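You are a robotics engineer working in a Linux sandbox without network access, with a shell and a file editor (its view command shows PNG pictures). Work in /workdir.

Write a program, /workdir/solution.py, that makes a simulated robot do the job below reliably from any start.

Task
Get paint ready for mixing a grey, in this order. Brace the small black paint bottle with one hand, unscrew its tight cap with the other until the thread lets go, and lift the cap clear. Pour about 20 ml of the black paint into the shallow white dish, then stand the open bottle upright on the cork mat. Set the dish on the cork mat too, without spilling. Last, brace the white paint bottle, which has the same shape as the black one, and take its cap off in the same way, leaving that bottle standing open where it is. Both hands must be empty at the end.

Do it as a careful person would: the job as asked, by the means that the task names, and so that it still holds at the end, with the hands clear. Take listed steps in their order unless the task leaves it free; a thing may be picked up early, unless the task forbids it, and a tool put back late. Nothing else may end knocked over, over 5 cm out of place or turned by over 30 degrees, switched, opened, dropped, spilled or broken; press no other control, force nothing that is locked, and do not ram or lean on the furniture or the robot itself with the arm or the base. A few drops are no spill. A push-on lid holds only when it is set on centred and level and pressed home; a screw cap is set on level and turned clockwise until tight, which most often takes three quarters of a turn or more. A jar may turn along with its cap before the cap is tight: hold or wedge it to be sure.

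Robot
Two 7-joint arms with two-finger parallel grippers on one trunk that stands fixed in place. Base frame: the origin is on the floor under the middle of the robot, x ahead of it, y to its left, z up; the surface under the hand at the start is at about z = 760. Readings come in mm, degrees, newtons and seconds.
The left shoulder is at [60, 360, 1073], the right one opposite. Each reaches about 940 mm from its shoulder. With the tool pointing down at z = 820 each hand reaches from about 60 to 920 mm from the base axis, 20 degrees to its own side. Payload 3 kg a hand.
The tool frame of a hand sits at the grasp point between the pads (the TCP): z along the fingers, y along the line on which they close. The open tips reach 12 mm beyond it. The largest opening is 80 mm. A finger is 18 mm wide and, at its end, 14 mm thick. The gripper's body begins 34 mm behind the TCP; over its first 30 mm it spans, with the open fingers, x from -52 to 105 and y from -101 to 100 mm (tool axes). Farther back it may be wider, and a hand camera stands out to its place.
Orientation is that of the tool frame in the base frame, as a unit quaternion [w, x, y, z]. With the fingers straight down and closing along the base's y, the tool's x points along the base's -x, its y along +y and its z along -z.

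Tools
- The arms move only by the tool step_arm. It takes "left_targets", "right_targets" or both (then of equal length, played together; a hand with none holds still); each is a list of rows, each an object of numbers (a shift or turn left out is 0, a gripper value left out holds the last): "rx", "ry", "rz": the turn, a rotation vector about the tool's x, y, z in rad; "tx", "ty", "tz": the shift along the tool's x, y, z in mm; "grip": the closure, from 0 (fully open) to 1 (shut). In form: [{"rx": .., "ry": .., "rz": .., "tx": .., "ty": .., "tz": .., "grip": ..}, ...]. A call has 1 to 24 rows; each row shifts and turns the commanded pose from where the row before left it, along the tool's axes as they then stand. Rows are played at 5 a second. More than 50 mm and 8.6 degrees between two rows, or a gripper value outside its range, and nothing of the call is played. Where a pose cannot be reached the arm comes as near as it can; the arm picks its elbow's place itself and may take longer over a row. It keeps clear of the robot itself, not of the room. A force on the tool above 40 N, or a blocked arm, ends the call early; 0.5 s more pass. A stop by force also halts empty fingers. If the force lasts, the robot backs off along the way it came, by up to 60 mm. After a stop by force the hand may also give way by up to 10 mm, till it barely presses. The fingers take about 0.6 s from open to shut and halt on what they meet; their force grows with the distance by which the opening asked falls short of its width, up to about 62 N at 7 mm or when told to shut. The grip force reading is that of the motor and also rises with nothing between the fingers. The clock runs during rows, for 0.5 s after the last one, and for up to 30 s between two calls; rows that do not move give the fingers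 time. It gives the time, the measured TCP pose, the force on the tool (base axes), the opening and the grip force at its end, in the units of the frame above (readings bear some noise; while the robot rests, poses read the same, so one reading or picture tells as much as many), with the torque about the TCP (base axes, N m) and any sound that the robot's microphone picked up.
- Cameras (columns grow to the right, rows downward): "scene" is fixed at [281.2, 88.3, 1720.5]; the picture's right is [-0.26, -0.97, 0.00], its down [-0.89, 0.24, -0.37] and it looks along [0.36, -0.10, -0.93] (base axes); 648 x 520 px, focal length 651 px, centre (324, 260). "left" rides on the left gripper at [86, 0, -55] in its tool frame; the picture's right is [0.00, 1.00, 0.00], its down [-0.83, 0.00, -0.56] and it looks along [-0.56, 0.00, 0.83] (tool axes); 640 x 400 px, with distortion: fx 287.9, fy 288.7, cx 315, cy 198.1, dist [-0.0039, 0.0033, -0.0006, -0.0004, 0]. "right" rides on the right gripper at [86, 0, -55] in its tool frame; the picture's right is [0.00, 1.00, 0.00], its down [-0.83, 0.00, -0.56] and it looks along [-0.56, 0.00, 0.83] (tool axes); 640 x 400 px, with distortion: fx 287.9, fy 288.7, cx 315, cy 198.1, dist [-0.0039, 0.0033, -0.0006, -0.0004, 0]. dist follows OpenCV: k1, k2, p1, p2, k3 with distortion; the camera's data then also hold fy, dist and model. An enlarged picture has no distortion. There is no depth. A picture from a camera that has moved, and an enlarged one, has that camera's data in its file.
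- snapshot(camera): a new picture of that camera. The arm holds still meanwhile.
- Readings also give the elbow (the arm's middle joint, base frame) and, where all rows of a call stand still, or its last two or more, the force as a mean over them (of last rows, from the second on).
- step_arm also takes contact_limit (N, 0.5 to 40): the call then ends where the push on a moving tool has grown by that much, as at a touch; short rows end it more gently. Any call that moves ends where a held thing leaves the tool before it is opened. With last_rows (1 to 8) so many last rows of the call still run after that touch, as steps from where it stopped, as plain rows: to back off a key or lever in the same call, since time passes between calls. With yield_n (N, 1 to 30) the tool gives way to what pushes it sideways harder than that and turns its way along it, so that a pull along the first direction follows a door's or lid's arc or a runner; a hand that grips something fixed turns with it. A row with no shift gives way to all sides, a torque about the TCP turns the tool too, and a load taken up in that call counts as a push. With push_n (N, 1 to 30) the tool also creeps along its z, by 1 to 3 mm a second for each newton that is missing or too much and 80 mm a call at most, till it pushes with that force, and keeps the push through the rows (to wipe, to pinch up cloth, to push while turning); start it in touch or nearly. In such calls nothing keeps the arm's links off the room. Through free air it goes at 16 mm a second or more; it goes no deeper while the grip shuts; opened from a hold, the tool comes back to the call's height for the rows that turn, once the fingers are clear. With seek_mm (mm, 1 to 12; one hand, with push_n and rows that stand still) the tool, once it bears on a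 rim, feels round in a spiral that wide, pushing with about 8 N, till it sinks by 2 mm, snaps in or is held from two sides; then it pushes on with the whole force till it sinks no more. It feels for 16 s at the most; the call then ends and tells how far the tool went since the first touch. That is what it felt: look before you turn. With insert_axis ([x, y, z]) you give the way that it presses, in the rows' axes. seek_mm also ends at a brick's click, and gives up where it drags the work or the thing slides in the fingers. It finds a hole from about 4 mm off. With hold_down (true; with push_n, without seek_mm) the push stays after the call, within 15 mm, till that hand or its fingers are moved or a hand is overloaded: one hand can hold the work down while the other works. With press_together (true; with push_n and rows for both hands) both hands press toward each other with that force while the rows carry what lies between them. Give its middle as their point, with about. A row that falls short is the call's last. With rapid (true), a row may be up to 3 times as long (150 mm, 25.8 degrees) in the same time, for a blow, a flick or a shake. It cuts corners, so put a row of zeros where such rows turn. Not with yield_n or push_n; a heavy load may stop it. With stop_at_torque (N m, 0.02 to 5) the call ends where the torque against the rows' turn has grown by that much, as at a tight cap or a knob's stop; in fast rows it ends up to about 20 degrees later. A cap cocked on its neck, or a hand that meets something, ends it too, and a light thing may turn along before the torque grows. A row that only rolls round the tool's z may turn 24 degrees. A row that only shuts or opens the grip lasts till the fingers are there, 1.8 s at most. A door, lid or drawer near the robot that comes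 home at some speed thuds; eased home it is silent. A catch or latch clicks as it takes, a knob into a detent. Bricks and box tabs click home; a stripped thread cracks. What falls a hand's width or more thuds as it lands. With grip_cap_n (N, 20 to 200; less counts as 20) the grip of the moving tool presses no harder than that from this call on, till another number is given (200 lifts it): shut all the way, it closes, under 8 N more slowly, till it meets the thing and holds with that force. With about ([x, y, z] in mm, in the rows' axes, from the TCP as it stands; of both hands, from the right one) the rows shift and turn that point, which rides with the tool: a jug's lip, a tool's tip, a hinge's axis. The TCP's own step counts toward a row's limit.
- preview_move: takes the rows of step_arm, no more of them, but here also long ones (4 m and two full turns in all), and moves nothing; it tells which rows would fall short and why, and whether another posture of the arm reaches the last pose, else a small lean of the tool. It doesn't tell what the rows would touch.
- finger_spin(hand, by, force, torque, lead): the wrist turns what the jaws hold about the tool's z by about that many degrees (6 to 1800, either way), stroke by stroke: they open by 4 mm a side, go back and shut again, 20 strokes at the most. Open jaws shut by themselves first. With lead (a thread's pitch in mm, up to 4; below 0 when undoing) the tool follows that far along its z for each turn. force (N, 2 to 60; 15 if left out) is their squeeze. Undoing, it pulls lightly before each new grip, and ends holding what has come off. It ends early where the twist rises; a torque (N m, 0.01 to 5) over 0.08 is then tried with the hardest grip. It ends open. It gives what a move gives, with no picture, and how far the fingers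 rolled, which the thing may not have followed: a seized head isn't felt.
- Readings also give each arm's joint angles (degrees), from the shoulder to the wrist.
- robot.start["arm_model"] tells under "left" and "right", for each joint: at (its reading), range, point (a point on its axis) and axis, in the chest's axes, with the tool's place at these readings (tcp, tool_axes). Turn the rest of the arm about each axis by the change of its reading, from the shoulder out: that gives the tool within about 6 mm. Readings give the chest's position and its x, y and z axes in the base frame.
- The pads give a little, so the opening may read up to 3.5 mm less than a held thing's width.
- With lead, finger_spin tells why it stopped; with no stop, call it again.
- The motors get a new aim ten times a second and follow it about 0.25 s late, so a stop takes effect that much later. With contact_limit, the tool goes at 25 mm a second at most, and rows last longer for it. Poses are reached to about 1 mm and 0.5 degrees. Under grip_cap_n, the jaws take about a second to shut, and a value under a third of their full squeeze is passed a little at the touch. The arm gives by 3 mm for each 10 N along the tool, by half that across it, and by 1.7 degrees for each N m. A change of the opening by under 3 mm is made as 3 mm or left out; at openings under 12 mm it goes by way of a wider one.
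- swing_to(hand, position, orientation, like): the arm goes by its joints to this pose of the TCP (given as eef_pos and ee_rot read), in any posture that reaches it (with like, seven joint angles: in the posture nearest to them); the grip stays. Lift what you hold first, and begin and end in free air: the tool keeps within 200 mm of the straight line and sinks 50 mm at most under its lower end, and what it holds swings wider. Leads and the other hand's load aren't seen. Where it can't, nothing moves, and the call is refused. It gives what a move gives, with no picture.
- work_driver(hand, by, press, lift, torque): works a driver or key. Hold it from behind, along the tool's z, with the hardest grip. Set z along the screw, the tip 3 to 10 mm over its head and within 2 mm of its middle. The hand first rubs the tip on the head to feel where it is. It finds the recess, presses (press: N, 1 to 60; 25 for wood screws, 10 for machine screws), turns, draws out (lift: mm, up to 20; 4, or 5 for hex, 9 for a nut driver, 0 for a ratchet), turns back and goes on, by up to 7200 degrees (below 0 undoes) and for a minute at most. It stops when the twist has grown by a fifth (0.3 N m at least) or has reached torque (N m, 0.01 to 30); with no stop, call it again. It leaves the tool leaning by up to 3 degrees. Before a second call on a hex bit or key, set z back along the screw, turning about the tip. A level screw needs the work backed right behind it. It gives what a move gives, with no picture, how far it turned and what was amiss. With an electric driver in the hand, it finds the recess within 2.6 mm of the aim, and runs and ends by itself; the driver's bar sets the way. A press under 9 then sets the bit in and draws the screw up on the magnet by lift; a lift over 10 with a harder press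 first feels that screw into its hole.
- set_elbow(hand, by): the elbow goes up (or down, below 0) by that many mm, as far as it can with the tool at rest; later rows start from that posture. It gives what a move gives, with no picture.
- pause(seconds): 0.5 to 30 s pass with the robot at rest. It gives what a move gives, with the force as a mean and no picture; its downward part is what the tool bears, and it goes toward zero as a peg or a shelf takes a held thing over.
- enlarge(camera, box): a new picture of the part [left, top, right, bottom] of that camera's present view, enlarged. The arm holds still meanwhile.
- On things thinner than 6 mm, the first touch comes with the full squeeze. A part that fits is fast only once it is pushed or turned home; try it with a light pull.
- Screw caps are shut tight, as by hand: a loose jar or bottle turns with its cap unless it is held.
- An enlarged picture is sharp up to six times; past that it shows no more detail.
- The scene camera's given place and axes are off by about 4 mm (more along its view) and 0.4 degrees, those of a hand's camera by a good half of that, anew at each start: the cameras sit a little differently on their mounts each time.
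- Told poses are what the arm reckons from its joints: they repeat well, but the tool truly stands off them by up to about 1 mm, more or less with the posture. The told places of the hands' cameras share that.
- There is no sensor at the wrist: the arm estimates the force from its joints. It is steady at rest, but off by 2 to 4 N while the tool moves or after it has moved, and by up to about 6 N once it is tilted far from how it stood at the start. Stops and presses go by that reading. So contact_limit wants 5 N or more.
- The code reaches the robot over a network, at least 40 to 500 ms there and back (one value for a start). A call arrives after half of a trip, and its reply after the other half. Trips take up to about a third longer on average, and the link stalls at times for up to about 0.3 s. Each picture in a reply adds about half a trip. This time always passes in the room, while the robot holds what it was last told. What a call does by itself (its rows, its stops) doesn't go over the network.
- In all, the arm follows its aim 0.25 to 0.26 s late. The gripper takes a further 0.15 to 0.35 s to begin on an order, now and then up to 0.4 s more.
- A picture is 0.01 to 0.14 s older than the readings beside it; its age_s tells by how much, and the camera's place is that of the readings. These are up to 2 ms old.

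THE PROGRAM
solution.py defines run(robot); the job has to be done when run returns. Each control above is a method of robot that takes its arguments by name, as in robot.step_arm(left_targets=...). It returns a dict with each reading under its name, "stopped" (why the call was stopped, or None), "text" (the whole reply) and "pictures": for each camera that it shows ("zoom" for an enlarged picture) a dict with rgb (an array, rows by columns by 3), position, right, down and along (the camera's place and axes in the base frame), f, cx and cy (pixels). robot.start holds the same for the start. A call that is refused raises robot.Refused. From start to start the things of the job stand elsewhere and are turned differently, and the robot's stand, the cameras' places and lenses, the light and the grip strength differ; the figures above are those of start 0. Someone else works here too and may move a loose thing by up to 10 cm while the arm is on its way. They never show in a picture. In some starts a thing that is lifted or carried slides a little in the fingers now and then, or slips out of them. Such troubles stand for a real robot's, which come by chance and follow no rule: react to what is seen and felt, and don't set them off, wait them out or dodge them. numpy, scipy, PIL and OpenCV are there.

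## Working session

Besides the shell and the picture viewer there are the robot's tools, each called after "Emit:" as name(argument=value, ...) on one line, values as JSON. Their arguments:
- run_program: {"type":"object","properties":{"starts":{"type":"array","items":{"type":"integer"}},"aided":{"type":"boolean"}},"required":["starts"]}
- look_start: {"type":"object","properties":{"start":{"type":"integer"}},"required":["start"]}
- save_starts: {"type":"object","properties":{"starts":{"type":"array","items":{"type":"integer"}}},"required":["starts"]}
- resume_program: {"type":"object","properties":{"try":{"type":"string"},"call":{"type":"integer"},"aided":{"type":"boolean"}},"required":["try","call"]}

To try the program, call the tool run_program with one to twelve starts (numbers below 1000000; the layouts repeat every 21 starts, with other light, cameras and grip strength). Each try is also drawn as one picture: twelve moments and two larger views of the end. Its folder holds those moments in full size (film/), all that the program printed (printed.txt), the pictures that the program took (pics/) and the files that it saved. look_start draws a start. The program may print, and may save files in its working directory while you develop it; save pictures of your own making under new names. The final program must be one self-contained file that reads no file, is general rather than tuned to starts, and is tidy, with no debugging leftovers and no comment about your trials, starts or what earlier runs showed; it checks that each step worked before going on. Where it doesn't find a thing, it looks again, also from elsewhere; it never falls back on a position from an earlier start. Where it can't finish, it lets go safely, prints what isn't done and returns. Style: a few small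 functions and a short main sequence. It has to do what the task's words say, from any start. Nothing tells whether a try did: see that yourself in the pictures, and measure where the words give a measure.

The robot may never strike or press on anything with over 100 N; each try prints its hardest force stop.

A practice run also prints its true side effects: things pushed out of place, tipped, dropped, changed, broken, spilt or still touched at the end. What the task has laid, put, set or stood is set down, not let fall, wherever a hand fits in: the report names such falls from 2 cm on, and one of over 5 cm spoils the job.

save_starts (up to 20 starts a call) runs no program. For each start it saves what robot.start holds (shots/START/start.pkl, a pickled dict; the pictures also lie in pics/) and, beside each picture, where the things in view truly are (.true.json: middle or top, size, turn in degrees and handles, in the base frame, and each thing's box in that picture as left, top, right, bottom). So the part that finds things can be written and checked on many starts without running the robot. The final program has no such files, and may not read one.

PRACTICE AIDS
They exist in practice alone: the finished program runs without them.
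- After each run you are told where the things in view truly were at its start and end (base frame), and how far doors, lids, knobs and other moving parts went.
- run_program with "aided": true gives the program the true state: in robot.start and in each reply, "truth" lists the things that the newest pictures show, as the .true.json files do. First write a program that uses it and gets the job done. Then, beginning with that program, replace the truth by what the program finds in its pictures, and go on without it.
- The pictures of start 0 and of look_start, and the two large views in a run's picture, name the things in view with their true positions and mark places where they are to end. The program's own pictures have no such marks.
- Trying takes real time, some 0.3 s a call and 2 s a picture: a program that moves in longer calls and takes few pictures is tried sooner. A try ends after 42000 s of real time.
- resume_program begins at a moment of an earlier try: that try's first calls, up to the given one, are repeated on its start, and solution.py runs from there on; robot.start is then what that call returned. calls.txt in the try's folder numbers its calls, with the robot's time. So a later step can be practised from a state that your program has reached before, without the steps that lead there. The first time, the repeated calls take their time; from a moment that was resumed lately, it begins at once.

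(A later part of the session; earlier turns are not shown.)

```bash
cd /workdir; cat src/e_rig.py
```

```text
# ---------------------------------------------------------------- the robot and what it knows

class Rig:
    """The robot's newest readings, the poses it aims at, and the things round it."""

    def __init__(self, robot):
        self.robot, self.now = robot, {key: value for key, value in robot.start.items() if key.startswith(HANDS)}
        self.aim = {hand: self.tool(hand) for hand in HANDS}
        self.held, self.grip = dict.fromkeys(HANDS), dict.fromkeys(HANDS)
        self.way_out = {hand: [] for hand in HANDS}
        self.black, self.white = Bottle("black bottle", shade=-1), Bottle("white bottle")
        self.dish, self.mat, self.caps = Dish("dish"), Mat("cork mat"), []
        self.bench, self.surveys, self.camera_error, self.bench_tone = None, 0, {}, {}

    def tool(self, hand):
        w, *xyz = self.now[hand + "_ee_rot"]
        return pose(self.now[hand + "_eef_pos"], Rotation.from_quat([*xyz, w]).as_matrix())

    def posture(self, hand):
        return np.array(self.now[hand + "_joint angles"], float)

    def gap(self, hand):
        return self.now[hand + "_finger_gap"]

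    def holder(self, thing):
        return next((hand for hand in HANDS if self.held[hand] is thing), None)

    def carried(self, hand):
        """The frame of what a hand holds."""
        return self.aim[hand] @ np.linalg.inv(self.grip[hand])

    def standing(self):
        return [thing for thing in [self.black, self.white, self.dish] + self.caps
                if thing.frame is not None and not self.holder(thing)]

    def arm(self, hand, q=None):
        """Spheres (x, y, z, radius) round an arm, its fingers and its load."""
        extra = load(self.held[hand], self.grip[hand], self.gap(hand))
        return np.c_[spheres(hand, self.posture(hand) if q is None else q, extra)]

    def call(self, control, **arguments):
        """Use a control; gives why it was stopped, if it was."""
        reply = getattr(self.robot, control)(**arguments)
        self.now.update({key: reply[key] for key in self.now if key in reply})
        return reply["stopped"]

    def glide(self, hand, keys, step=30, degrees=7, **options):
        """Move along straight lines through poses; gives why the move was stopped, if it was."""
        keys = [self.aim[hand], *keys]
        poses = keys[:1] + [p for a, b in zip(keys, keys[1:]) for p in line(a, b, step, degrees)]
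        for first in range(0, len(poses) - 1, 24):
            part = np.array(poses[first:first + 25])
            shifts, twists = offset(part[:-1], part[1:])
            rows = np.c_[np.einsum("nij,ni->nj", axes(part[:-1]), shifts), twists].tolist()
            rows = [dict(zip(("tx", "ty", "tz", "rx", "ry", "rz"), row)) for row in rows]
            stopped = self.call("step_arm", **{hand + "_targets": rows}, **options)
            self.aim[hand] = part[-1]
            if stopped or norm(spot(self.tool(hand)) - spot(part[-1])) > 10:
                self.aim[hand] = self.tool(hand)
                return stopped or "it fell short"
        return None

    def move(self, hand, keys, step=30, degrees=7):
        """Like glide, for a move that nothing should stop."""
        stopped = self.glide(hand, keys, step, degrees)
        if stopped:
            raise Retry(f"the {hand} hand was stopped: {stopped}")

    def jaws(self, hand, opening):
        self.call("step_arm", **{hand + "_targets": [{"grip": 1 - opening / 80}, {}, {}]})

    def swing(self, hand, q):
        tool = chain(hand, q)[-1]
        *xyz, w = Rotation.from_matrix(axes(tool)).as_quat().tolist()
        stopped = self.call("swing_to", hand=hand, position=spot(tool).tolist(), orientation=[w, *xyz],
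                            like=q.tolist())
        self.aim[hand] = self.tool(hand) if stopped else tool
        if stopped:
            raise Retry(f"the {hand} arm was stopped: {stopped}")

    def picture(self, camera):
        """A new picture, and the spheres that may hide things in it."""
        return self.robot.snapshot(camera=camera)["pictures"][camera], np.vstack([self.arm(h) for h in HANDS])

    def view(self, camera, shot=None):
        picture, cover = shot or self.picture(camera)
        view = View(picture, self.camera_error.get(camera, np.zeros(3)), cover)
        view.sort(self.bench_tone.setdefault(camera, view.bench_tone()))
        return view


def load(thing, grip, gap):
    """Spheres round the fingers and a thing in them, in the tool frame."""
    if thing is None:
        return fingers(gap)
    return np.r_[fingers(gap), np.c_[apply(np.linalg.inv(grip), thing.bulk[:, :3]), thing.bulk[:, 3]]]
```

```bash
cd /workdir; cat src/a_head.py src/b_arm.py src/c_see.py src/d_things.py
```

```text
"""Get paint ready for mixing a grey: uncap, pour, set on the mat, uncap the second bottle.

Lengths are in mm and angles in degrees. A pose is a 4 x 4 matrix in the base frame.
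"""
from collections import namedtuple
from copy import deepcopy
from itertools import product

import cv2
import numpy as np
from scipy import ndimage
from scipy.spatial.transform import Rotation

TABLE = 760.0
X, Y, Z = np.eye(3)
HANDS = ("right", "left")
OTHER = {"right": "left", "left": "right"}
ROUNDS = 30  # steps and attempts at them, all told
RANDOM = np.random.default_rng(0)


class Retry(Exception):
    """A step was broken off and is to be planned anew."""


class Stuck(Retry):
    """Like Retry, but the hands have to let go first."""


class Lost(Stuck):
    """Like Stuck, and the things have to be searched for again."""


# ---------------------------------------------------------------- geometry

def norm(v):
    return np.linalg.norm(v, axis=-1)


def unit(v):
    return v / norm(v)[..., None]


def turn(axis, degrees):
    """Rotation matrices about axis 0, 1 or 2."""
    c, s = np.cos(np.radians(degrees)), np.sin(np.radians(degrees))
    i, j = (axis + 1) % 3, (axis + 2) % 3
    rot = np.zeros(np.shape(c) + (3, 3))
    rot[..., axis, axis] = 1
    rot[..., i, i], rot[..., j, j], rot[..., j, i], rot[..., i, j] = c, c, s, -s
    return rot


def pose(place=(0, 0, 0), rot=np.eye(3)):
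    """One pose, or a stack of them."""
    out = np.zeros(np.broadcast_shapes(np.shape(place)[:-1], np.shape(rot)[:-2]) + (4, 4))
    out[..., :3, :3], out[..., :3, 3], out[..., 3, 3] = rot, place, 1
    return out


def spot(frame):
    return frame[..., :3, 3]


def axes(frame):
    return frame[..., :3, :3]


def shifted(frame, by):
    return pose(by) @ frame


def apply(frame, points):
    return np.asarray(points) @ np.swapaxes(axes(frame), -1, -2) + spot(frame)[..., None, :]


def heading(degrees):
    return turn(2, degrees)[..., 0]


def bearing(v):
    return np.degrees(np.arctan2(v[..., 1], v[..., 0]))


def pointing(azimuth, pitch):
    """Tool axes with the fingers `pitch` under the level, closing level, camera on top."""
    return turn(2, azimuth) @ turn(1, 90 + pitch) @ turn(2, 180)


def offset(a, b):
    """The shift in the base frame and the rotation vector in a's frame that lead from a to b."""
    return spot(b) - spot(a), Rotation.from_matrix(np.swapaxes(axes(a), -1, -2) @ axes(b)).as_rotvec()


def line(a, b, step, degrees):
    """Poses along the straight line from a to b, without a."""
    shift, twist = offset(a, b)
    count = int(max(norm(shift).max() / step, np.degrees(norm(twist).max()) / degrees) - 1e-6) + 1
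    return [pose(spot(a) + part * shift, axes(a) @ Rotation.from_rotvec(part * twist).as_matrix())
            for part in np.arange(1, count + 1) / count]
# ---------------------------------------------------------------- the arms' kinematics and shape

SIDE = {"right": 1, "left": -1}
SHOULDER = {"right": np.array([60, -360, 1073.0]), "left": np.array([60, 360, 1073.0])}
LINKS = np.array([[0, 0, 0]] * 3 + [[82.5, 0, 316], [-82.5, 0, 384], [0, 0, 0], [-88, 0, 207]])
JOINT_LOW = np.array([-164, -99, -164, 28, -164, -33, -209])
JOINT_HIGH = np.array([164, 99, 164, 160, 164, 179, 119])
LENS = pose([86, 0, -55], turn(1, -34.05) @ turn(2, 90))


def beads(first, last, radius, count):
    """A row of spheres (x, y, z, radius)."""
    return np.c_[np.linspace(first, last, count), np.full(count, radius)]


SHAPE = [
    beads([0, 0, -270], [0, 0, -90], 85, 3),
    beads([0, -65, 0], [0, 65, 0], 75, 2),
    beads([0, 0, 110], [0, 0, 230], 75, 2),
    beads([0, -55, 0], [0, 55, 0], 75, 2),
    np.r_[beads([0, 0, -290], [0, 0, -210], 72, 2), beads([0, 60, -150], [0, 85, -70], 58, 3),
          beads([0, 0, 0], [0, 75, 0], 68, 3)],
    beads([-88, 0, -42], [-88, 0, 70], 52, 4),
    np.r_[beads([0, -60, -128], [0, -60, -128], 32, 1), beads([0, -82, -54], [0, 82, -54], 24, 7),
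          beads([0, -82, -83], [0, 82, -83], 24, 7), beads([-34, -8, -63], [-34, 8, -63], 20, 2),
          beads([92, 0, -65], [92, 0, -65], 22, 1), beads([58, 0, -81], [58, 0, -81], 12, 1)],
]
LINK_OF = np.concatenate([[i] * len(part) for i, part in enumerate(SHAPE)])
RADII = np.concatenate(SHAPE)[:, 3]


def fingers(gap):
    """Spheres round the fingers, in the tool frame."""
    tip, root = gap / 2 + 7, gap / 2 + 14
    return np.r_[beads([0, -tip, 2], [0, tip, 2], 12, 2), beads([0, -root, -20], [0, root, -20], 15, 2)]


def chain(hand, q):
    """The frame of every link for postures q; the last is the tool's."""
    q, frame, links = np.asarray(q, float), pose(SHOULDER[hand]), []
    for i in range(7):
        frame = frame @ pose(LINKS[i], turn(1, q[..., i]) if i % 2 else turn(2, SIDE[hand] * q[..., i]))
        links.append(frame)
    return links


def spheres(hand, q, extra):
    """Centres and radii of the spheres that cover an arm and of `extra` ones that ride on its tool."""
    links = chain(hand, q)
    centres = [apply(link, part[:, :3] * [1, SIDE[hand], 1]) for link, part in zip(links, SHAPE)]
    return np.concatenate(centres + [apply(links[-1], extra[:, :3])], -2), np.r_[RADII, extra[:, 3]]


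def slack(q):
    """How far postures are from a joint limit."""
    return np.minimum(q - JOINT_LOW, JOINT_HIGH - q).min(-1)


def postures(hand, tool):
    """Sampled postures that put the tool at a pose."""
    s, q7 = SIDE[hand], np.arange(-203.0, 115, 3)
    wrist = axes(tool) @ turn(2, -s * q7)
    reach = np.einsum("nji,nj->ni", wrist, spot(tool) - wrist @ LINKS[6] - SHOULDER[hand])
    upper, fore = norm(LINKS[3]), norm(LINKS[4])
    kink = np.arctan2(LINKS[3, 0], LINKS[3, 2]) - np.arctan2(LINKS[4, 0], LINKS[4, 2])
    found = []
    with np.errstate(invalid="ignore"):
        q4 = np.degrees(kink + np.arccos((norm(reach) ** 2 - upper ** 2 - fore ** 2) / (2 * upper * fore)))
        span = LINKS[3] @ turn(1, q4) + LINKS[4]
        bend = np.arccos(span[:, 2] / np.hypot(reach[:, 0], reach[:, 2]))
        for sign in (1, -1):
            q6 = (np.degrees(sign * bend - np.arctan2(reach[:, 0], reach[:, 2])) + 107) % 360 - 107
            seen = np.einsum("nij,nj->ni", turn(1, q6), reach)
            q5 = (bearing(span) - bearing(seen) + 180) % 360 - 180
            arm = wrist @ turn(1, -q6) @ turn(2, -q5) @ turn(1, -q4)
            for flip in (1, -1):
                q1 = bearing(flip * arm[:, :, 2])
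                q2 = flip * np.degrees(np.arccos(arm[:, 2, 2]))
                q3 = bearing(flip * arm[:, 2] * [-1, 1, 1])
                found.append(np.c_[s * q1, q2, s * q3, q4, s * q5, q6, q7])
        q = np.concatenate(found)
        return q[(slack(q) > 10) & (np.abs(q[:, [0, 2]]).max(1) < 125)]


def follow(hand, q, tools):
    """Postures after short straight moves to poses, as the arm makes them; NaN where it cannot."""
    start = q
    for _ in range(3):
        links = np.stack(chain(hand, q), 1)
        shafts = np.where(np.arange(7)[:, None] % 2, links[..., :3, 1], SIDE[hand] * links[..., :3, 2])
        tool = links[:, -1]
        rates = np.concatenate([np.cross(shafts, spot(tool)[:, None] - spot(links)) / 500, shafts], -1)
        error = np.c_[(spot(tools) - spot(tool)) / 500, np.cross(axes(tool), axes(tools), axis=-2).sum(-1) / 2]
        gram = np.swapaxes(rates, 1, 2) @ rates + 1e-5 * np.eye(6)
        q = q + np.degrees(rates @ np.linalg.solve(gram, error[..., None]))[..., 0]
    return np.where(((norm(error) < 0.004) & (np.abs(q - start).max(1) < 15))[:, None], q, np.nan)


# ---------------------------------------------------------------- pictures

def grid(*ranges):
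    return np.stack(np.meshgrid(*ranges, indexing="ij"), -1)


def ring(radius, height, count=48):
    return radius * heading(np.arange(count) * 360 / count) + height * Z


def lathe(*profile):
    """Points on circles (radius, height) round the z axis."""
    return np.concatenate([ring(radius, height) for radius, height in profile])


def box(xs, ys, zs):
    return grid(xs, ys, zs).reshape(-1, 3).astype(float)


def mean(values, axis, least=1):
    """Mean of what is not NaN; NaN where fewer than `least` values are there."""
    count = np.isfinite(values).sum(axis)
    return np.where(count >= least, np.nansum(values, axis) / np.maximum(count, 1), np.nan)


class View:
    """A picture with its camera. Whatever the spheres in `cover` hide reads as NaN."""

    def __init__(self, picture, error=np.zeros(3), cover=np.zeros((0, 4))):
        self.axes = np.array([picture[key] for key in ("right", "down", "along")], float)
        self.place = picture["position"] + error @ self.axes
        self.focal = np.array([picture["f"], picture.get("fy", picture["f"])])
        self.centre = np.array([picture["cx"], picture["cy"]]) - 0.5
        self.rgb = picture["rgb"].astype(np.float32)
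        if picture.get("dist") is not None:
            lens = np.r_[np.c_[np.diag(self.focal), self.centre], [Z]]
            self.rgb = cv2.undistort(self.rgb, lens, np.array(picture["dist"], float))
        red, green, blue = np.moveaxis(np.log(cv2.GaussianBlur(self.rgb, (0, 0), 0.8) + 6), -1, 0)
        self.tone = np.dstack([red - blue, green - blue - 0.55 * (red - blue), green])
        hidden = self.covered(cover)
        self.rgb[hidden] = self.tone[hidden] = np.nan
        self.wood = self.cork = None

    def bench_tone(self):
        """The usual tone of the bench in front of the robot."""
        return np.nanmedian(self.tones(box(range(460, 660, 10), range(-400, 400, 10), TABLE)), 0)

    def sort(self, bench):
        """Mark the pixels that show bare wood and those that show cork."""
        red, yellow, _ = np.moveaxis(self.tone - bench, -1, 0)
        warm = np.where(np.isnan(red), np.nan, np.abs(red) < 0.36).astype(np.float32)
        self.wood = warm * (np.abs(yellow) < 0.05)
        self.cork = warm * (np.abs(yellow - 0.1) < 0.055)

    def covered(self, cover):
        rows, columns = self.rgb.shape[:2]
        pixels = grid(np.arange(2, rows, 4), np.arange(2, columns, 4))[..., ::-1]
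        rays = unit(np.dstack([(pixels - self.centre) / self.focal, np.ones(pixels.shape[:2])])) @ self.axes
        centres, radii = cover[:, :3] - self.place, cover[:, 3] + 5
        outside = norm(centres) > radii + 5
        hit = (rays @ centres[outside].T > np.sqrt(norm(centres[outside]) ** 2 - radii[outside] ** 2)).any(-1)
        hidden = cv2.resize(hit.astype(np.uint8), (columns, rows), interpolation=cv2.INTER_NEAREST) > 0
        hidden[:3] = hidden[-3:] = hidden[:, :3] = hidden[:, -3:] = True
        return hidden

    def project(self, points):
        local = (points - self.place) @ self.axes.T
        return self.centre + self.focal * local[..., :2] / np.maximum(local[..., 2:], 1e-3)

    def read(self, image, pixels):
        flat = np.clip(pixels, -9, 9999).astype(np.float32).reshape(-1, 2)
        padded = np.resize(flat, (len(flat) // 1024 + 1, 1024, 2))
        values = cv2.remap(image, padded, None, cv2.INTER_LINEAR, borderValue=(np.nan,) * 3)
        return values.reshape((-1,) + image.shape[2:])[:len(flat)].reshape(pixels.shape[:-1] + image.shape[2:])

    def tones(self, points):
        """Redness, yellowness and brightness where the points appear."""
        return self.read(self.tone, self.project(points))

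    def outline(self, part, count=60):
        """Points round the silhouette of a convex part, and their normals in the picture."""
        pixels = self.project(part)
        hull = cv2.convexHull(pixels.astype(np.float32), returnPoints=False)[:, 0]
        hull = np.r_[hull, hull[0]]
        sides = np.diff(pixels[hull], axis=0)
        length = np.r_[0, np.cumsum(norm(sides))]
        at = (np.arange(count) + 0.5) * length[-1] / count
        along = unit(sides[np.searchsorted(length, at) - 1])
        return np.stack([np.interp(at, length, c) for c in part[hull].T], 1), along[:, ::-1] * [1, -1]

    def contrast(self, part):
        """How much the picture changes across the silhouette of a convex part."""
        points, normals = self.outline(part)
        outer, inner = (self.read(self.tone, self.project(points) + side * normals) for side in (2, -2))
        return np.nansum(np.sqrt(norm(outer - inner)))


def any_edge(slope):
    return np.sqrt(norm(slope - 0.7 * slope.mean(-1, keepdims=True)))


def dark_inside(slope):
    return np.sqrt(np.maximum(slope.mean(-1), 0))


def fit(views, parts, moves, reach, strength=any_edge):
    """The amounts of `moves` (points -> their shift per mm) that lay the parts' outlines on edges."""
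    across, edges, rates = np.arange(-30, 30.1, 0.5), [], []
    for view, part in product(views, parts):
        if ((part - view.place) @ view.axes[2]).min() > 20:
            points, normals = view.outline(part)
            pixels = view.project(points)
            profile = view.read(view.rgb, pixels[:, None] + across[:, None] * normals[:, None])
            edge = strength(np.gradient(profile, axis=1))
            edges.append(np.nan_to_num(edge - mean(edge, 1)[:, None]))
            rates.append(np.stack([((view.project(points + move(points)) - pixels) * normals).sum(1)
                                   for move in moves]))
    if not edges:
        raise Retry("what was to be measured is out of view")
    edges, rates, best = np.concatenate(edges), np.concatenate(rates, 1), np.zeros(len(moves))
    rows = np.arange(len(edges))
    for span, count in ((reach, 17), (reach / 8, 7), (reach / 32, 7)):
        tried = best + grid(*[np.linspace(-span, span, count)] * len(moves)).reshape(-1, len(moves))
        low, part = np.divmod(np.clip(2 * tried @ rates + 60, 0, 119.9), 1)
        low = low.astype(int)
        score = (edges[rows, low] * (1 - part) + edges[rows, low + 1] * part).sum(1)
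        best = tried[(score - 1e-3 * norm(tried)).argmax()]
    return best


def slides(directions):
    return [lambda points, way=way: way for way in directions]


PADS = [box((-8.5, 10), (side * 39.5, side * 49), (-5.1, 8.9)) for side in (1, -1)]


def mount_error(pictures):
    """How far a hand's camera sits from its told place, judged by its own open finger pads."""
    views = []
    for picture in pictures:
        views.append(View(picture))
        views[-1].place, views[-1].axes = spot(LENS), axes(LENS).T
    shift = np.zeros(3)
    for reach in (8, 2):
        shift += fit(views, [pad + shift for pad in PADS], slides(np.eye(3)), reach, dark_inside)
    return -shift @ axes(LENS)


# ---------------------------------------------------------------- the things of the job

class Thing:
    """Something that stands on the bench; `frame` sits under its middle.

    `parts` are convex point sets for its outline, `inner` and `outer` pairs of points across that
    outline (x away from the camera), `bulk` spheres that cover it and `grips` tool poses in its frame.
    `opening` is that of the jaws round it, `width` what they read on it, `pace` the mm and degrees of a row.
    """
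    yaws, step, sure = (0,), 5, 0.78

    def __init__(self, name, shade=1):
        self.name, self.shade, self.frame = name, shade, None
        self.home, self.turned = None, 0.0

    @property
    def place(self):
        return spot(self.frame)

    def likeness(self, view, frames):
        """From 0 to 1: paler than the wood all round, and lighter or darker on top."""
        frames = pose(spot(frames), turn(2, bearing(spot(frames) - view.place)))
        contrast = view.tones(apply(frames, self.inner)) - view.tones(apply(frames, self.outer))
        paler, shaded = -contrast[..., 0] / 0.25, self.shade * contrast[..., 2] / 0.25
        outline = mean(np.clip(np.maximum(paler, shaded / 2), 0, 1), 1, least=0.6 * len(self.inner))
        return outline * np.clip(mean(shaded[:, self.top], 1), 0, 1)

    def settle(self, views, frame, reaches=(8, 2)):
        """The frame near this one at which the outline lies on the pictures' edges."""
        for reach in reaches:
            moves = slides([X, Y]) + [lambda points: np.cross(Z, points - spot(frame)) / 100] * (len(self.yaws) > 1)
            x, y, *twist = fit(views, [apply(frame, part) for part in self.parts], moves, reach)
            frame = shifted(frame, [x, y, 0]) @ pose(rot=turn(2, np.degrees(sum(twist) / 100)))
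        return frame

    def has_slid(self, view, frame):
        """Whether the outline of a held thing shows better some way under its frame."""
        shifts = box(range(-2, 5, 2), (-1, 0, 1), range(-30, 5))
        contrast = [sum(view.contrast(apply(frame, part + shift)) for part in self.parts) for shift in shifts]
        return shifts[np.argmax(contrast), 2] < -5

    def approach(self, tools):
        """The poses from which the tool comes in: high over the thing, then next to it."""
        near = tools @ pose([0, 0, -45])
        return [shifted(near, 90 * Z), near]


class Bottle(Thing):
    radius, foot, height, opening, width, pace = 17.5, 17.5, 100.0, 80, (29, 38), (12, 5)
    body = lathe((17.5, 0), (17.5, 72), (13, 81))
    parts, open_parts = (body, lathe((12, 84), (12, 100))), (body, lathe((9.5, 84), (9.5, 96)))
    inner = np.r_[box(0, (-11, 11), (15, 35, 55)), box(-4, (-13.5, 13.5), 75), [[-14, 0, 76], [-12, 0, 10]],
                  box(0, (-5, 5), 92), [[4, 0, 94]]]
    outer = np.r_[box(0, (-24, 24), (15, 35, 55)), box(-4, (-24, 24), 75), [[-28, 0, 0], [-28, 0, 0]],
                  box(0, (-22, 22), 92), [[26, 0, 100]]]
    top = [6, 7, 8]
    bulk = beads([0, 0, 12], [0, 0, 82], 18, 5)
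    grips = [pose([0, 0, height], pointing(0, pitch)) for height, pitch in ((53, 8), (55, 18), (62, 40))]
    neck, capped, tries, poured_at, poured = (14, 20.5), True, 0, 40.0, False

    def approach(self, tools):
        near = shifted(tools, -60 * heading(bearing(tools[..., :3, 2])))
        return [shifted(near, 120 * Z), near]


class Cap(Thing):
    radius, height, opening, width, pace = 12.0, 16.0, 38, (20.5, 27), (25, 6)
    parts, bulk = (), beads([0, 0, 8], [0, 0, 8], 14, 1)
    grips = [pose([0, 0, 14], pointing(0, 60))]


class Dish(Thing):
    radius, foot, height, opening, width, pace = 46.0, 36.0, 25.0, 17, (0.5, 9), (10, 2.5)
    parts = (lathe((36, 0), (45.5, 25)),)
    inner = ring(41, 23, 12)
    outer = ring(53, 12.5, 12) + ring(12.5, 0, 12)[:, :1] * Z
    top = range(-3, 4)  # the far half, which paint does not hide
    bulk = np.c_[ring(31, 14, 10), np.full(10, 17)]
    grips = [pose([-44.6, 0, 25], turn(1, 180 - 27) @ turn(2, flip)) for flip in (90, -90)]
    rim, floor = ring(45.9, 25), lathe(*[(radius, 5.7) for radius in 33 * np.sqrt(np.linspace(0.03, 1, 20))])
    full_floor = 14.0  # ml in a puddle that just covers the floor
    depths = np.arange(0, 15, 0.1)
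    wall = np.stack([ring(33.5 + depth / 2, 5.7 + depth, 96) for depth in depths], 1)

    def paint(self, view):
        """The ml of black paint in a close picture: a puddle goes by its area, more by its level on the wall."""
        place = self.place
        for reach in (4, 1):
            place = place + fit([view], [place + self.rim], slides(np.eye(3)), reach)
        wall, floor = (view.read(view.rgb, view.project(place + part)).mean(-1) for part in (self.wall, self.floor))
        wall, floor = wall[np.isfinite(wall).all(1)], floor[np.isfinite(floor)]
        paler = (view.tones(place + ring(50, 25)) - view.tones(place + ring(43, 24)))[:, 0]
        if len(wall) < 12 or not mean(np.clip(paler / 0.2, 0, 1), 0) > 0.6:
            raise Retry("the dish is not under the bottle")
        white = np.median(wall[:, -40:], 1)
        shade = np.median(wall / white[:, None], 0)
        if shade.min() > 0.55:
            return self.full_floor * np.mean(floor < 0.45 * np.median(white))
        edge = ndimage.gaussian_filter1d(shade, 3, order=1)[:-15].argmax()
        crispness = shade[edge + 6] - shade[max(edge - 6, 0)]  # a crisp edge has crept up the wall, a soft one lags
        depth = self.depths[edge] + np.interp(crispness, (0.53, 0.66), (1.0, -0.45))
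        return max(np.pi * (33.5 + depth / 4) ** 2 * depth / 1000, self.full_floor)


class Mat(Thing):
    radius, height, half = 115.0, 8.0, np.array([57.5, 100])
    parts = (box((-57.5, 57.5), (-100, 100), 8),)
    yaws, step, sure = range(-90, 90, 10), 9, 0.6
    border = np.r_[box((-1, 1), (-0.8, -0.4, 0, 0.4, 0.8), 0), box((-0.7, 0, 0.7), (-1, 1), 0)]
    inner, outer = border * [49, 91, 0] + 8 * Z, border * [68, 111, 0]

    def likeness(self, view, frames):
        """From 0 to 1: cork inside the outline and none outside."""
        inner, outer = (view.read(view.cork, view.project(apply(frames, points)))
                        for points in (self.inner, self.outer))
        return np.minimum(mean(inner * (1 - outer), 1, least=8) / 0.8, 1)

    def margin(self, places):
        """How far places lie inside the mat's edge."""
        return (self.half - np.abs((places - self.place) @ axes(self.frame))[..., :2]).min(-1)


class Bench:
    """Where the bench is bare, and how far any point is from the clutter on it."""
    cell = 10
    cells = [200, -850, TABLE] + cell * grid(range(90), range(171), range(45))

    def __init__(self, views, things):
        floor = self.cells[:, :, 0]
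        tones = mean(np.array([view.tones(floor[:40, 55:116]) for view in views]), 0)
        rise = np.median(np.nan_to_num(tones[2:] - tones[:-2]) @ [1, 0, 1], 1)
        self.edge = floor[rise.argmax() + 1, 0, 0]
        self.middle = np.array([max(self.edge + 90, 510), -20, TABLE])
        empty = False
        for view in views:
            bare = cv2.erode(np.nan_to_num(view.wood + view.cork).clip(0, 1), np.ones((3, 3)))
            empty = empty | (view.read(bare, view.project(self.cells[:, :, :30:2])) > 0.9)
        tops = np.where(empty.any(-1), empty.argmax(-1), empty.shape[-1]) * 2.0 * self.cell
        tops[floor[..., 0] < self.edge + 25] = 0
        for thing in things:
            tops[norm(floor - thing.place) < thing.radius + 16] = 0
        tall = ndimage.binary_propagation(ndimage.binary_opening(tops > 30, np.ones((2, 2))), mask=tops > 0)
        self.tops = np.where(tall, np.maximum(tops, 100), 0)
        solid = self.cells[..., 2] - TABLE < self.tops[..., None]
        self.distance = ndimage.distance_transform_edt(~solid, self.cell) - self.cell / 2
        self.bare = ndimage.distance_transform_edt(~tall & (floor[..., 0] > self.edge), self.cell) - self.cell

    def lookup(self, table, points):
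        index = np.moveaxis((points - self.cells[0, 0, 0]) / self.cell, -1, 0)[:table.ndim]
        return ndimage.map_coordinates(table, index[..., None], order=1, mode="nearest")[..., 0]
```

```bash
cd /workdir; cat src/f_plan.py src/g_look.py
```

```text
# ---------------------------------------------------------------- planning

Way = namedtuple("Way", "cost hand grip frames first last")
TRUNK = beads([-20, 0, 760], [-20, 0, 1080], 150, 4)
LIFT, CEILING = 18, TABLE + 775
TILTS = (0, 20, 40, 60, 75, 90, 105)


class Space:
    """What is in the way of one arm that has `extra` spheres on its tool."""

    def __init__(self, rig, hand, extra, ignore=None, other=None):
        self.hand, self.extra, self.bench = hand, extra, rig.bench
        self.things = [thing for thing in rig.standing() if thing is not ignore]
        self.balls = np.r_[rig.arm(OTHER[hand]) if other is None else other, rig.arm(hand)[:len(SHAPE[0])], TRUNK]

    def outside(self, centres, radii, body):
        """The least distance from spheres to anything; the first `body` of them also keep off the bench top."""
        others = self.balls[:, :3]
        squares = (centres ** 2).sum(-1)[..., None] + (others ** 2).sum(-1) - 2 * centres @ others.T
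        room = (np.sqrt(np.abs(squares)) - self.balls[:, 3]).min(-1)
        room[:, :body] = np.minimum(room, centres[..., 2] - TABLE)[:, :body]
        if self.bench:
            room = np.minimum(room, self.bench.lookup(self.bench.distance, centres))
        for thing in self.things:
            aside = norm((centres - thing.place)[..., :2]) - thing.radius
            over = centres[..., 2] - thing.place[2] - thing.height
            room = np.minimum(room, np.hypot(np.maximum(aside, 0), np.maximum(over, 0)))
        return (room - radii).min(-1)

    def round_tool(self, tools):
        balls = np.r_[SHAPE[-1][1:], self.extra]
        return self.outside(apply(tools, balls[:, :3]), balls[:, 3], len(SHAPE[-1]) - 1)

    def round_arm(self, q):
        """How far postures are from touching anything, and from a joint limit, folding up or rising too high."""
        centres, radii = spheres(self.hand, q, self.extra)
        fore, tool = np.flatnonzero(LINK_OF == 4)[:4], np.flatnonzero(LINK_OF == 6)[1:]
        folded = norm(centres[:, fore, None] - centres[:, None, tool]) - radii[fore, None] - radii[tool]
        first = np.flatnonzero(LINK_OF == 3)[0]
        room = self.outside(centres[:, first:], radii[first:], len(RADII) - first)
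        return room, np.min([slack(q), folded.min((1, 2)) + 10, CEILING - (centres[..., 2] + radii).max(1)], 0)

    def rehearse(self, q, keys, cost):
        """Follow stacks of key poses from postures q. Gives the rows that get through, their costs and ends."""
        rows, (room, ease) = np.arange(len(q)), self.round_arm(q)
        margin, limit = room.min(initial=7) - 1, ease.min(initial=10) - 1
        for a, b in zip(keys, keys[1:]):
            if not len(rows):
                break
            poses = line(a[rows], b[rows], 25, 8)
            shift, twist = offset(a[rows], b[rows])
            length, alive = norm(shift) + 150 * norm(twist), np.arange(len(rows))
            for tools in poses:
                after = follow(self.hand, q, tools[alive])
                keep = slack(after) > limit
                room, ease = self.round_arm(after[keep])
                strain = (np.maximum(30 - room, 0) / 12) ** 2 + (np.maximum(28 - ease, 0) / 10) ** 2
                keep[keep] = clear = (room > margin) & (ease > limit)
                travel, q, alive = norm(after - q)[keep], after[keep], alive[keep]
                cost = cost[keep] + length[alive] / len(poses) * (1 + strain[clear]) + travel
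            rows = rows[alive]
        return rows, cost, q

    def first_postures(self, tools):
        """A random clear posture for each pose, NaN where there is none."""
        q = np.full((len(tools), 7), np.nan)
        kinds, kind = np.unique(tools.reshape(-1, 16).round(3), axis=0, return_inverse=True)
        for k, tool in enumerate(kinds.reshape(-1, 4, 4)):
            options, mine = postures(self.hand, tool), kind.ravel() == k
            room, ease = self.round_arm(options)
            options = options[(room > 20) & (ease > 15)]
            if len(options):
                q[mine] = RANDOM.choice(options, mine.sum())
        return q

    def ways(self, grip, frames, keys, cost, now, fresh, most=600):
        """Those of many sampled paths that the arm can follow, cheapest first."""
        fits = np.isfinite(cost)
        for tools in keys[not fresh:]:
            fits[fits] = (norm(spot(tools[fits]) - SHOULDER[self.hand]) < 915) & (self.round_tool(tools[fits]) > 6)
        rows = np.flatnonzero(fits)[:2 * most]
        q = self.first_postures(keys[0][rows]) if fresh else np.tile(now, (len(rows), 1))
        rows, q = rows[np.isfinite(q[:, 0])][:most], q[np.isfinite(q[:, 0])][:most]
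        through, cost, last = self.rehearse(q, [tools[rows] for tools in keys], cost[rows] + norm(q - now))
        return [Way(cost[k], self.hand, grip, [f[rows[through[k]]] for f in frames], q[through[k]], last[k])
                for k in cost.argsort()]

    def route(self, start, goal):
        """Postures along a path in joint space that keeps well clear, except where its ends do not."""
        ends = np.array([start, goal])
        end_room, end_ease = self.round_arm(ends)
        for count, spread, wide in ((1, 0, 45), (150, 15, 45), (300, 35, 45), (600, 35, 30), (1500, 60, 18)):
            vias = start + (goal - start) * np.sort(RANDOM.random((count, 2, 1)), 1)
            vias = np.clip(vias + RANDOM.normal(0, spread, (count, 1, 7)), JOINT_LOW + 12, JOINT_HIGH - 12)
            paths = np.concatenate([np.tile(start, (count, 1, 1)), vias, np.tile(goal, (count, 1, 1))], 1)
            for part, leg in product(np.arange(61) * 23 % 61 / 60, (1, 0, 2)):
                q = paths[:, leg] + part * (paths[:, leg + 1] - paths[:, leg])
                room, ease = self.round_arm(q)
                margin = (end_room - 3 + norm(q[:, None] - ends) * wide / 90).min(1, initial=wide)
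                paths = paths[(room > margin) & (ease > end_ease.min(initial=10) - 3)]
            if len(paths):
                best = paths[norm(np.diff(paths, axis=1)).sum(1).argmin()]
                return best[[0, 3]] if spread == 0 else best
        raise Retry(f"no clear way for the {self.hand} arm")


def sample(rig, thing, errand, hand, grip, frame=None, q=None, count=3000):
    """Ways to run an errand with a thing held at `frame` in posture q, or taken up anew if these are None.

    An errand turns a stack of first frames into random frames for the thing to go through, and their costs.
    """
    fresh = frame is None
    if fresh:
        start, q = pose(thing.place, turn(2, 10 * RANDOM.integers(36, size=count))), rig.posture(hand)
    else:
        start = np.tile(frame, (count, 1, 1))
    frames, cost = errand(rig, thing, start)
    keys = [frame @ grip for frame in [start] + frames]
    before = thing.approach(keys[0]) if fresh else []
    after = thing.approach(keys[-1])[::-1] if errand in (to_side, to_middle, to_home, to_mat) else []
    space = Space(rig, hand, load(thing, grip, thing.opening), ignore=thing)
    return space.ways(grip, [start] + frames, before + keys + after, cost, q, fresh)


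def plan_anew(rig, thing, errand, grips=None):
    found = [way for hand, grip in product(HANDS, grips or thing.grips)
             for way in sample(rig, thing, errand, hand, grip)]
    return sorted(found, key=lambda way: way.cost)


def plan(rig, thing, errand):
    """Ways to run an errand, in the present grip if there is one; cheapest first."""
    hand = rig.holder(thing)
    if hand:
        return sample(rig, thing, errand, hand, rig.grip[hand], rig.carried(hand), rig.posture(hand))
    return plan_anew(rig, thing, errand)


def imagined(rig, thing, frame):
    """A copy of the rig with the hands at rest and a thing standing at a frame, and the copy of that thing."""
    twin, thing = deepcopy((rig, thing), {id(rig.robot): rig.robot, id(rig.bench): rig.bench})
    thing.frame, twin.held = frame, dict.fromkeys(HANDS)
    twin.now.update({hand + "_joint angles": lookout(hand, *LOOKOUTS[-1]) for hand in HANDS})
    return twin, thing


def plan_change(rig, thing, works):
    """A way to stand a thing somewhere else, such that `works(rig, thing)` holds afterwards."""
    tried = []
    for way in plan(rig, thing, to_middle):
        place = spot(way.frames[-1])
        if len(tried) < 8 and all(norm(place - other) > 60 for other in tried):
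            tried.append(place)
            if len(works(*imagined(rig, thing, pose(place)))) > 3:
                return way
    return None


def yaw_of(frames):
    return bearing(frames[..., :3, 0])


def turned(start, spread):
    """Random yaws round those of the frames."""
    return yaw_of(start) + np.clip(RANDOM.laplace(0, spread, len(start)), -160, 160)


def ferry(start, places, yaws):
    """Random paths to places: just over the bench, or now and then high over what stands there."""
    count = len(start)
    high = RANDOM.random(count) < 0.15
    level = TABLE + np.where(high, 125, LIFT)
    first, last = (np.c_[p[:, :2], np.maximum(p[:, 2], level)] for p in (spot(start), places))
    detour = RANDOM.normal(size=(count, 3)) * RANDOM.choice([0, 40, 120], (count, 1)) * (1 - Z)
    halfway = yaws + (yaw_of(start) - yaws) * RANDOM.uniform(-0.1, 1.1, count)
    return [pose(first, axes(start)), pose((first + last) / 2 + detour, turn(2, halfway)),
            pose(last, turn(2, yaws)), pose(places, turn(2, yaws))], 800.0 * high


def scatter(middle, spread, count):
    return middle * (1 - Z) + TABLE * Z + RANDOM.normal(0, spread, (count, 3)) * (1 - Z)


def is_firm(rig, thing, places):
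    """Whether a thing would have its whole foot on the bare bench or on the mat."""
    return np.minimum(rig.bench.lookup(rig.bench.bare, places), np.abs(rig.mat.margin(places))) > thing.foot


def crowding(rig, thing, places, wanted):
    """A cost for leaving a thing at places: endless where it cannot stand, and growing near other things."""
    rooms = [norm((places - other.place)[:, :2]) - other.radius for other in rig.standing() if other is not thing]
    room = np.min(rooms + [-rig.mat.margin(places)], 0) - thing.radius
    stands = (room > 25) & (rig.bench.lookup(rig.bench.bare, places) > thing.radius + 15)
    return np.where(stands, 8 * np.maximum(wanted - room, 0), np.inf)


def to_side(rig, thing, start):
    """To a free place close by."""
    places = scatter(spot(start), 130, len(start))
    frames, cost = ferry(start, places, turned(start, 25))
    return frames, cost + crowding(rig, thing, places, 130)


def to_middle(rig, thing, start):
    """To a free place that both hands reach well."""
    places = scatter(rig.bench.middle, 90, len(start))
    frames, cost = ferry(start, places, turned(start, 50))
    return frames, cost + crowding(rig, thing, places, 110) + 5 * norm(places - rig.bench.middle)


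def to_home(rig, thing, start):
    """Back to where it was first taken, turned as it was then if that can be done."""
    astray = RANDOM.random(len(start)) < 0.3
    back = thing.turned + yaw_of(start) * bool(rig.holder(thing))
    yaws = np.where(astray, turned(start, 50), yaw_of(start) - (back + 180) % 360 + 180)
    frames, cost = ferry(start, np.tile(thing.home, (len(start), 1)), yaws)
    return frames, cost + 3000 * astray


def to_mat(rig, thing, start):
    """The bottle goes to one end of the mat and the dish to the rest of it."""
    across, along = (20, (55, 70)) if isinstance(thing, Bottle) else (5, (5, 46))
    count = len(start)
    local = np.c_[RANDOM.uniform(-across, across, count),
                  RANDOM.uniform(*along, count) * RANDOM.choice([-1, 1], count), np.full(count, rig.mat.height)]
    return ferry(start, apply(rig.mat.frame, local), turned(start, 50))


def pouring(dish, yaw, tilt):
    """The bottle's frame at a tilt, with its lip over the dish and its side clear of the rim."""
    ahead = np.interp(tilt, TILTS, (-78, -52, -16, -10, -10, -8, -5))
    height = np.interp(tilt, TILTS, (96 + LIFT, 112, 94, 72, 58, 48, 48))
    return pose(dish, turn(2, yaw)) @ pose([ahead, 0, height], turn(1, tilt)) @ pose([-9.5, 0, -96])


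def to_pour(rig, thing, start):
    """To the dish, and through all the tilts that pouring may need, swivelling a little on the way."""
    yaws = turned(start, 50)
    swivel = RANDOM.uniform(-50, 50, len(start)) * RANDOM.integers(2, size=len(start))
    tilted = [pouring(rig.dish.place, yaws + swivel * min(tilt / 60, 1), tilt) for tilt in TILTS]
    frames, cost = ferry(start, spot(tilted[0]), yaws)
    return frames + tilted[1:], cost + 600 * ~is_firm(rig, thing, spot(tilted[0]))


def to_brace(distance):
    """An errand that brings a bottle about this far toward the middle."""
    def errand(rig, thing, start):
        if not distance:
            return [], np.zeros(len(start))
        places = scatter(thing.place + distance * unit(rig.bench.middle - thing.place), distance / 4, len(start))
        frames, cost = ferry(start, places, turned(start, 60))
        return frames, cost + crowding(rig, thing, places, 0)
    return errand


def twists(rig, bottle, brace, count=120):
    """Ways for the other hand to face the bracing one, turn the cap and lift it off."""
    hand, grip, cap = OTHER[brace.hand], Cap.grips[0], Cap("cap")
    arcs = RANDOM.choice([(-45, 45), (-45, 45), (-50, 10), (-10, 50)], count)
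    frames = [brace.frames[-1] @ pose([0, 0, 84], turn(2, 180 + end)) for end in arcs.T]
    frames += [shifted(frames[1], 30 * Z), brace.frames[-1] @ pose([90, 0, 124], turn(2, 180 + arcs.mean(1)))]
    keys = cap.approach(frames[0] @ grip) + [frame @ grip for frame in frames[:2] + frames]
    bracing = rig.arm(brace.hand, brace.last)[np.flatnonzero(LINK_OF < 6)]
    space = Space(rig, hand, load(None, None, cap.opening), ignore=bottle, other=bracing)
    return space.ways(grip, frames, keys, 15.0 * (90 - np.diff(arcs)[:, 0]), rig.posture(hand), True)


def pairs_at(rig, bottle, distance=0):
    """Ways for a bracing hand and a turning one, cheapest first."""
    braces = {}
    for way in plan_anew(rig, bottle, to_brace(distance), bottle.grips[:1]):
        braces.setdefault((way.hand, round(yaw_of(way.frames[-1]) / 10), way.last[6] > 0), way)
    pairs = [(brace, twist) for brace in braces.values() for twist in twists(rig, bottle, brace)[:1]]
    return sorted(pairs, key=lambda pair: pair[0].cost + pair[1].cost)


def plan_uncapping(rig, bottle):
    """A way for each hand, or None. The bottle stays where it is if both can work there."""
    for distance in (0, 60, 120, 200):
        pairs = pairs_at(rig, bottle, distance)[bottle.tries // 2:]
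        for brace, twist in pairs[:8] if bottle is rig.black else []:
            if len(sample(rig, bottle, to_pour, brace.hand, brace.grip, brace.frames[-1], brace.last)) > 10:
                return brace, twist
        if pairs:
            return pairs[0]
    return None


# ---------------------------------------------------------------- looking

NEUTRAL = np.array([0, 0, 0, 110, 0, 80, 0])
LOOKOUTS = [((430, 40, 1160), (560, 40, TABLE)), ((620, 300, 1160), (660, 300, TABLE)),
            ((400, 470, 1180), (580, 230, TABLE))]
LOOKOUT_SHIFTS = (-60, -70, -50), (5, 70, 5)


def lookout(hand, place, target):
    """A posture in which a hand's camera looks at a point; y counts toward the hand's own side."""
    place, target = np.array([place, target]) * [1, -SIDE[hand], 1]
    along = unit(target - place)
    right = unit(np.cross(X, along))
    options = postures(hand, pose(place, np.c_[right, np.cross(along, right), along]) @ np.linalg.inv(LENS))
    return options[norm(options - NEUTRAL).argmin()]


def travel(rig, hand, goal):
    """Swing an empty hand to a posture, clear of everything."""
    if np.abs(goal - rig.posture(hand)).max() > 4:
        path = Space(rig, hand, fingers(rig.gap(hand))).route(rig.posture(hand), goal)
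        for a, b in zip(path, path[1:]):
            for q in np.linspace(a, b, int(np.abs(b - a).max() / 70) + 2)[1:]:
                rig.swing(hand, q)


def back_out(rig, hand):
    rig.move(hand, rig.way_out[hand], step=20)
    rig.way_out[hand] = []


def rest(rig):
    """Draw the empty hands back to where they overlook the bench."""
    free = [hand for hand in HANDS if not rig.held[hand]]
    for hand in sorted(free, key=lambda hand: -rig.aim[hand][2, 3]):
        back_out(rig, hand)
        travel(rig, hand, lookout(hand, *LOOKOUTS[-1]))


def survey(rig):
    """Find the things and the clutter with both hands' cameras, from other places each time."""
    rest(rig)
    views, spread = [], min(rig.surveys / 2, 1)
    rig.surveys += 1
    for hand in HANDS:
        rig.jaws(hand, 80)
        shots = []
        for place, target in LOOKOUTS:
            travel(rig, hand, lookout(hand, place + spread * RANDOM.uniform(*LOOKOUT_SHIFTS), target))
            shots.append(rig.picture(hand))
        rig.camera_error[hand] = mount_error([picture for picture, _ in shots])
        views += [rig.view(hand, shot) for shot in shots]
    for thing in (rig.mat, rig.dish, rig.black, rig.white):
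        find(rig, thing, views)
    rig.bench = Bench(views, rig.standing())
    rig.camera_error["scene"] = np.zeros(3)
    scene = rig.view("scene")
    parts = [apply(thing.frame, part) for thing in (rig.mat, rig.dish, rig.black, rig.white) for part in thing.parts]
    rig.camera_error["scene"] = -scene.axes @ np.r_[fit([scene], parts, slides([X, Y]), 22), 0]


def level_under(rig, places):
    return TABLE + rig.mat.height * (rig.mat.margin(places) > 0)


def agreement(seen):
    return np.nansum(seen, 0) / (np.isfinite(seen).sum(0) + 0.25)


def search(rig, thing, views, middle, spans, yaws=(0,)):
    """The best frame for a thing on a grid round a frame, and its likeness in each view."""
    places = spot(middle) + box(*[np.arange(-span, span + 1, thing.step) for span in spans], 0)
    if thing is not rig.mat:
        places[:, 2] = level_under(rig, places)
    frames = pose(places[:, None], axes(middle) @ turn(2, yaws)).reshape(-1, 4, 4)
    seen = np.array([thing.likeness(view, frames) for view in views])
    best = agreement(seen).argmax()
    return frames[best], seen[:, best]


def find(rig, thing, views):
    """Search near the place where a thing was last seen, then all over the bench."""
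    areas = [(thing.frame, (120, 120), 0.6)] if thing.frame is not None else []
    for middle, spans, sure in areas + [(pose([610, 0, TABLE]), (300, 560), thing.sure)]:
        frame, seen = search(rig, thing, views, middle, spans, thing.yaws)
        if agreement(seen) > sure:
            thing.frame = thing.settle(views, frame, (12, 3))
            return
    raise Lost(f"the {thing.name} was not found")


def has_moved(rig, thing, views):
    """Follow a thing if it is no longer where it was."""
    _, here = search(rig, thing, views, thing.frame, (thing.step, thing.step))
    if np.isnan(here).all() or np.nanmax(here) > 0.85:
        return False
    frame, there = search(rig, thing, views, thing.frame, (120, 120))
    if agreement(there) > max(0.66, agreement(here) + 0.3) and norm(spot(frame) - thing.place) > 2 * thing.step:
        thing.frame = thing.settle(views, frame)
        return True
    if (here < 0.3).sum() > 1 and np.nanmax(here) < 0.5:
        raise Lost(f"the {thing.name} is not where it was")
    return False


def look(rig, hand=None, target=None):
    """Check that everything is where it was, and place `target` exactly with a hand's camera."""
    views = {camera: rig.view(camera) for camera in HANDS + ("scene",)}
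    moved = [thing.name for thing in (rig.black, rig.white, rig.dish, rig.mat)
             if not rig.holder(thing) and has_moved(rig, thing, list(views.values()))]
    if moved:
        raise Retry(f"the {' and the '.join(moved)} moved")
    if target:
        target.frame = target.settle([views[hand]], target.frame, (10, 3, 1))
```

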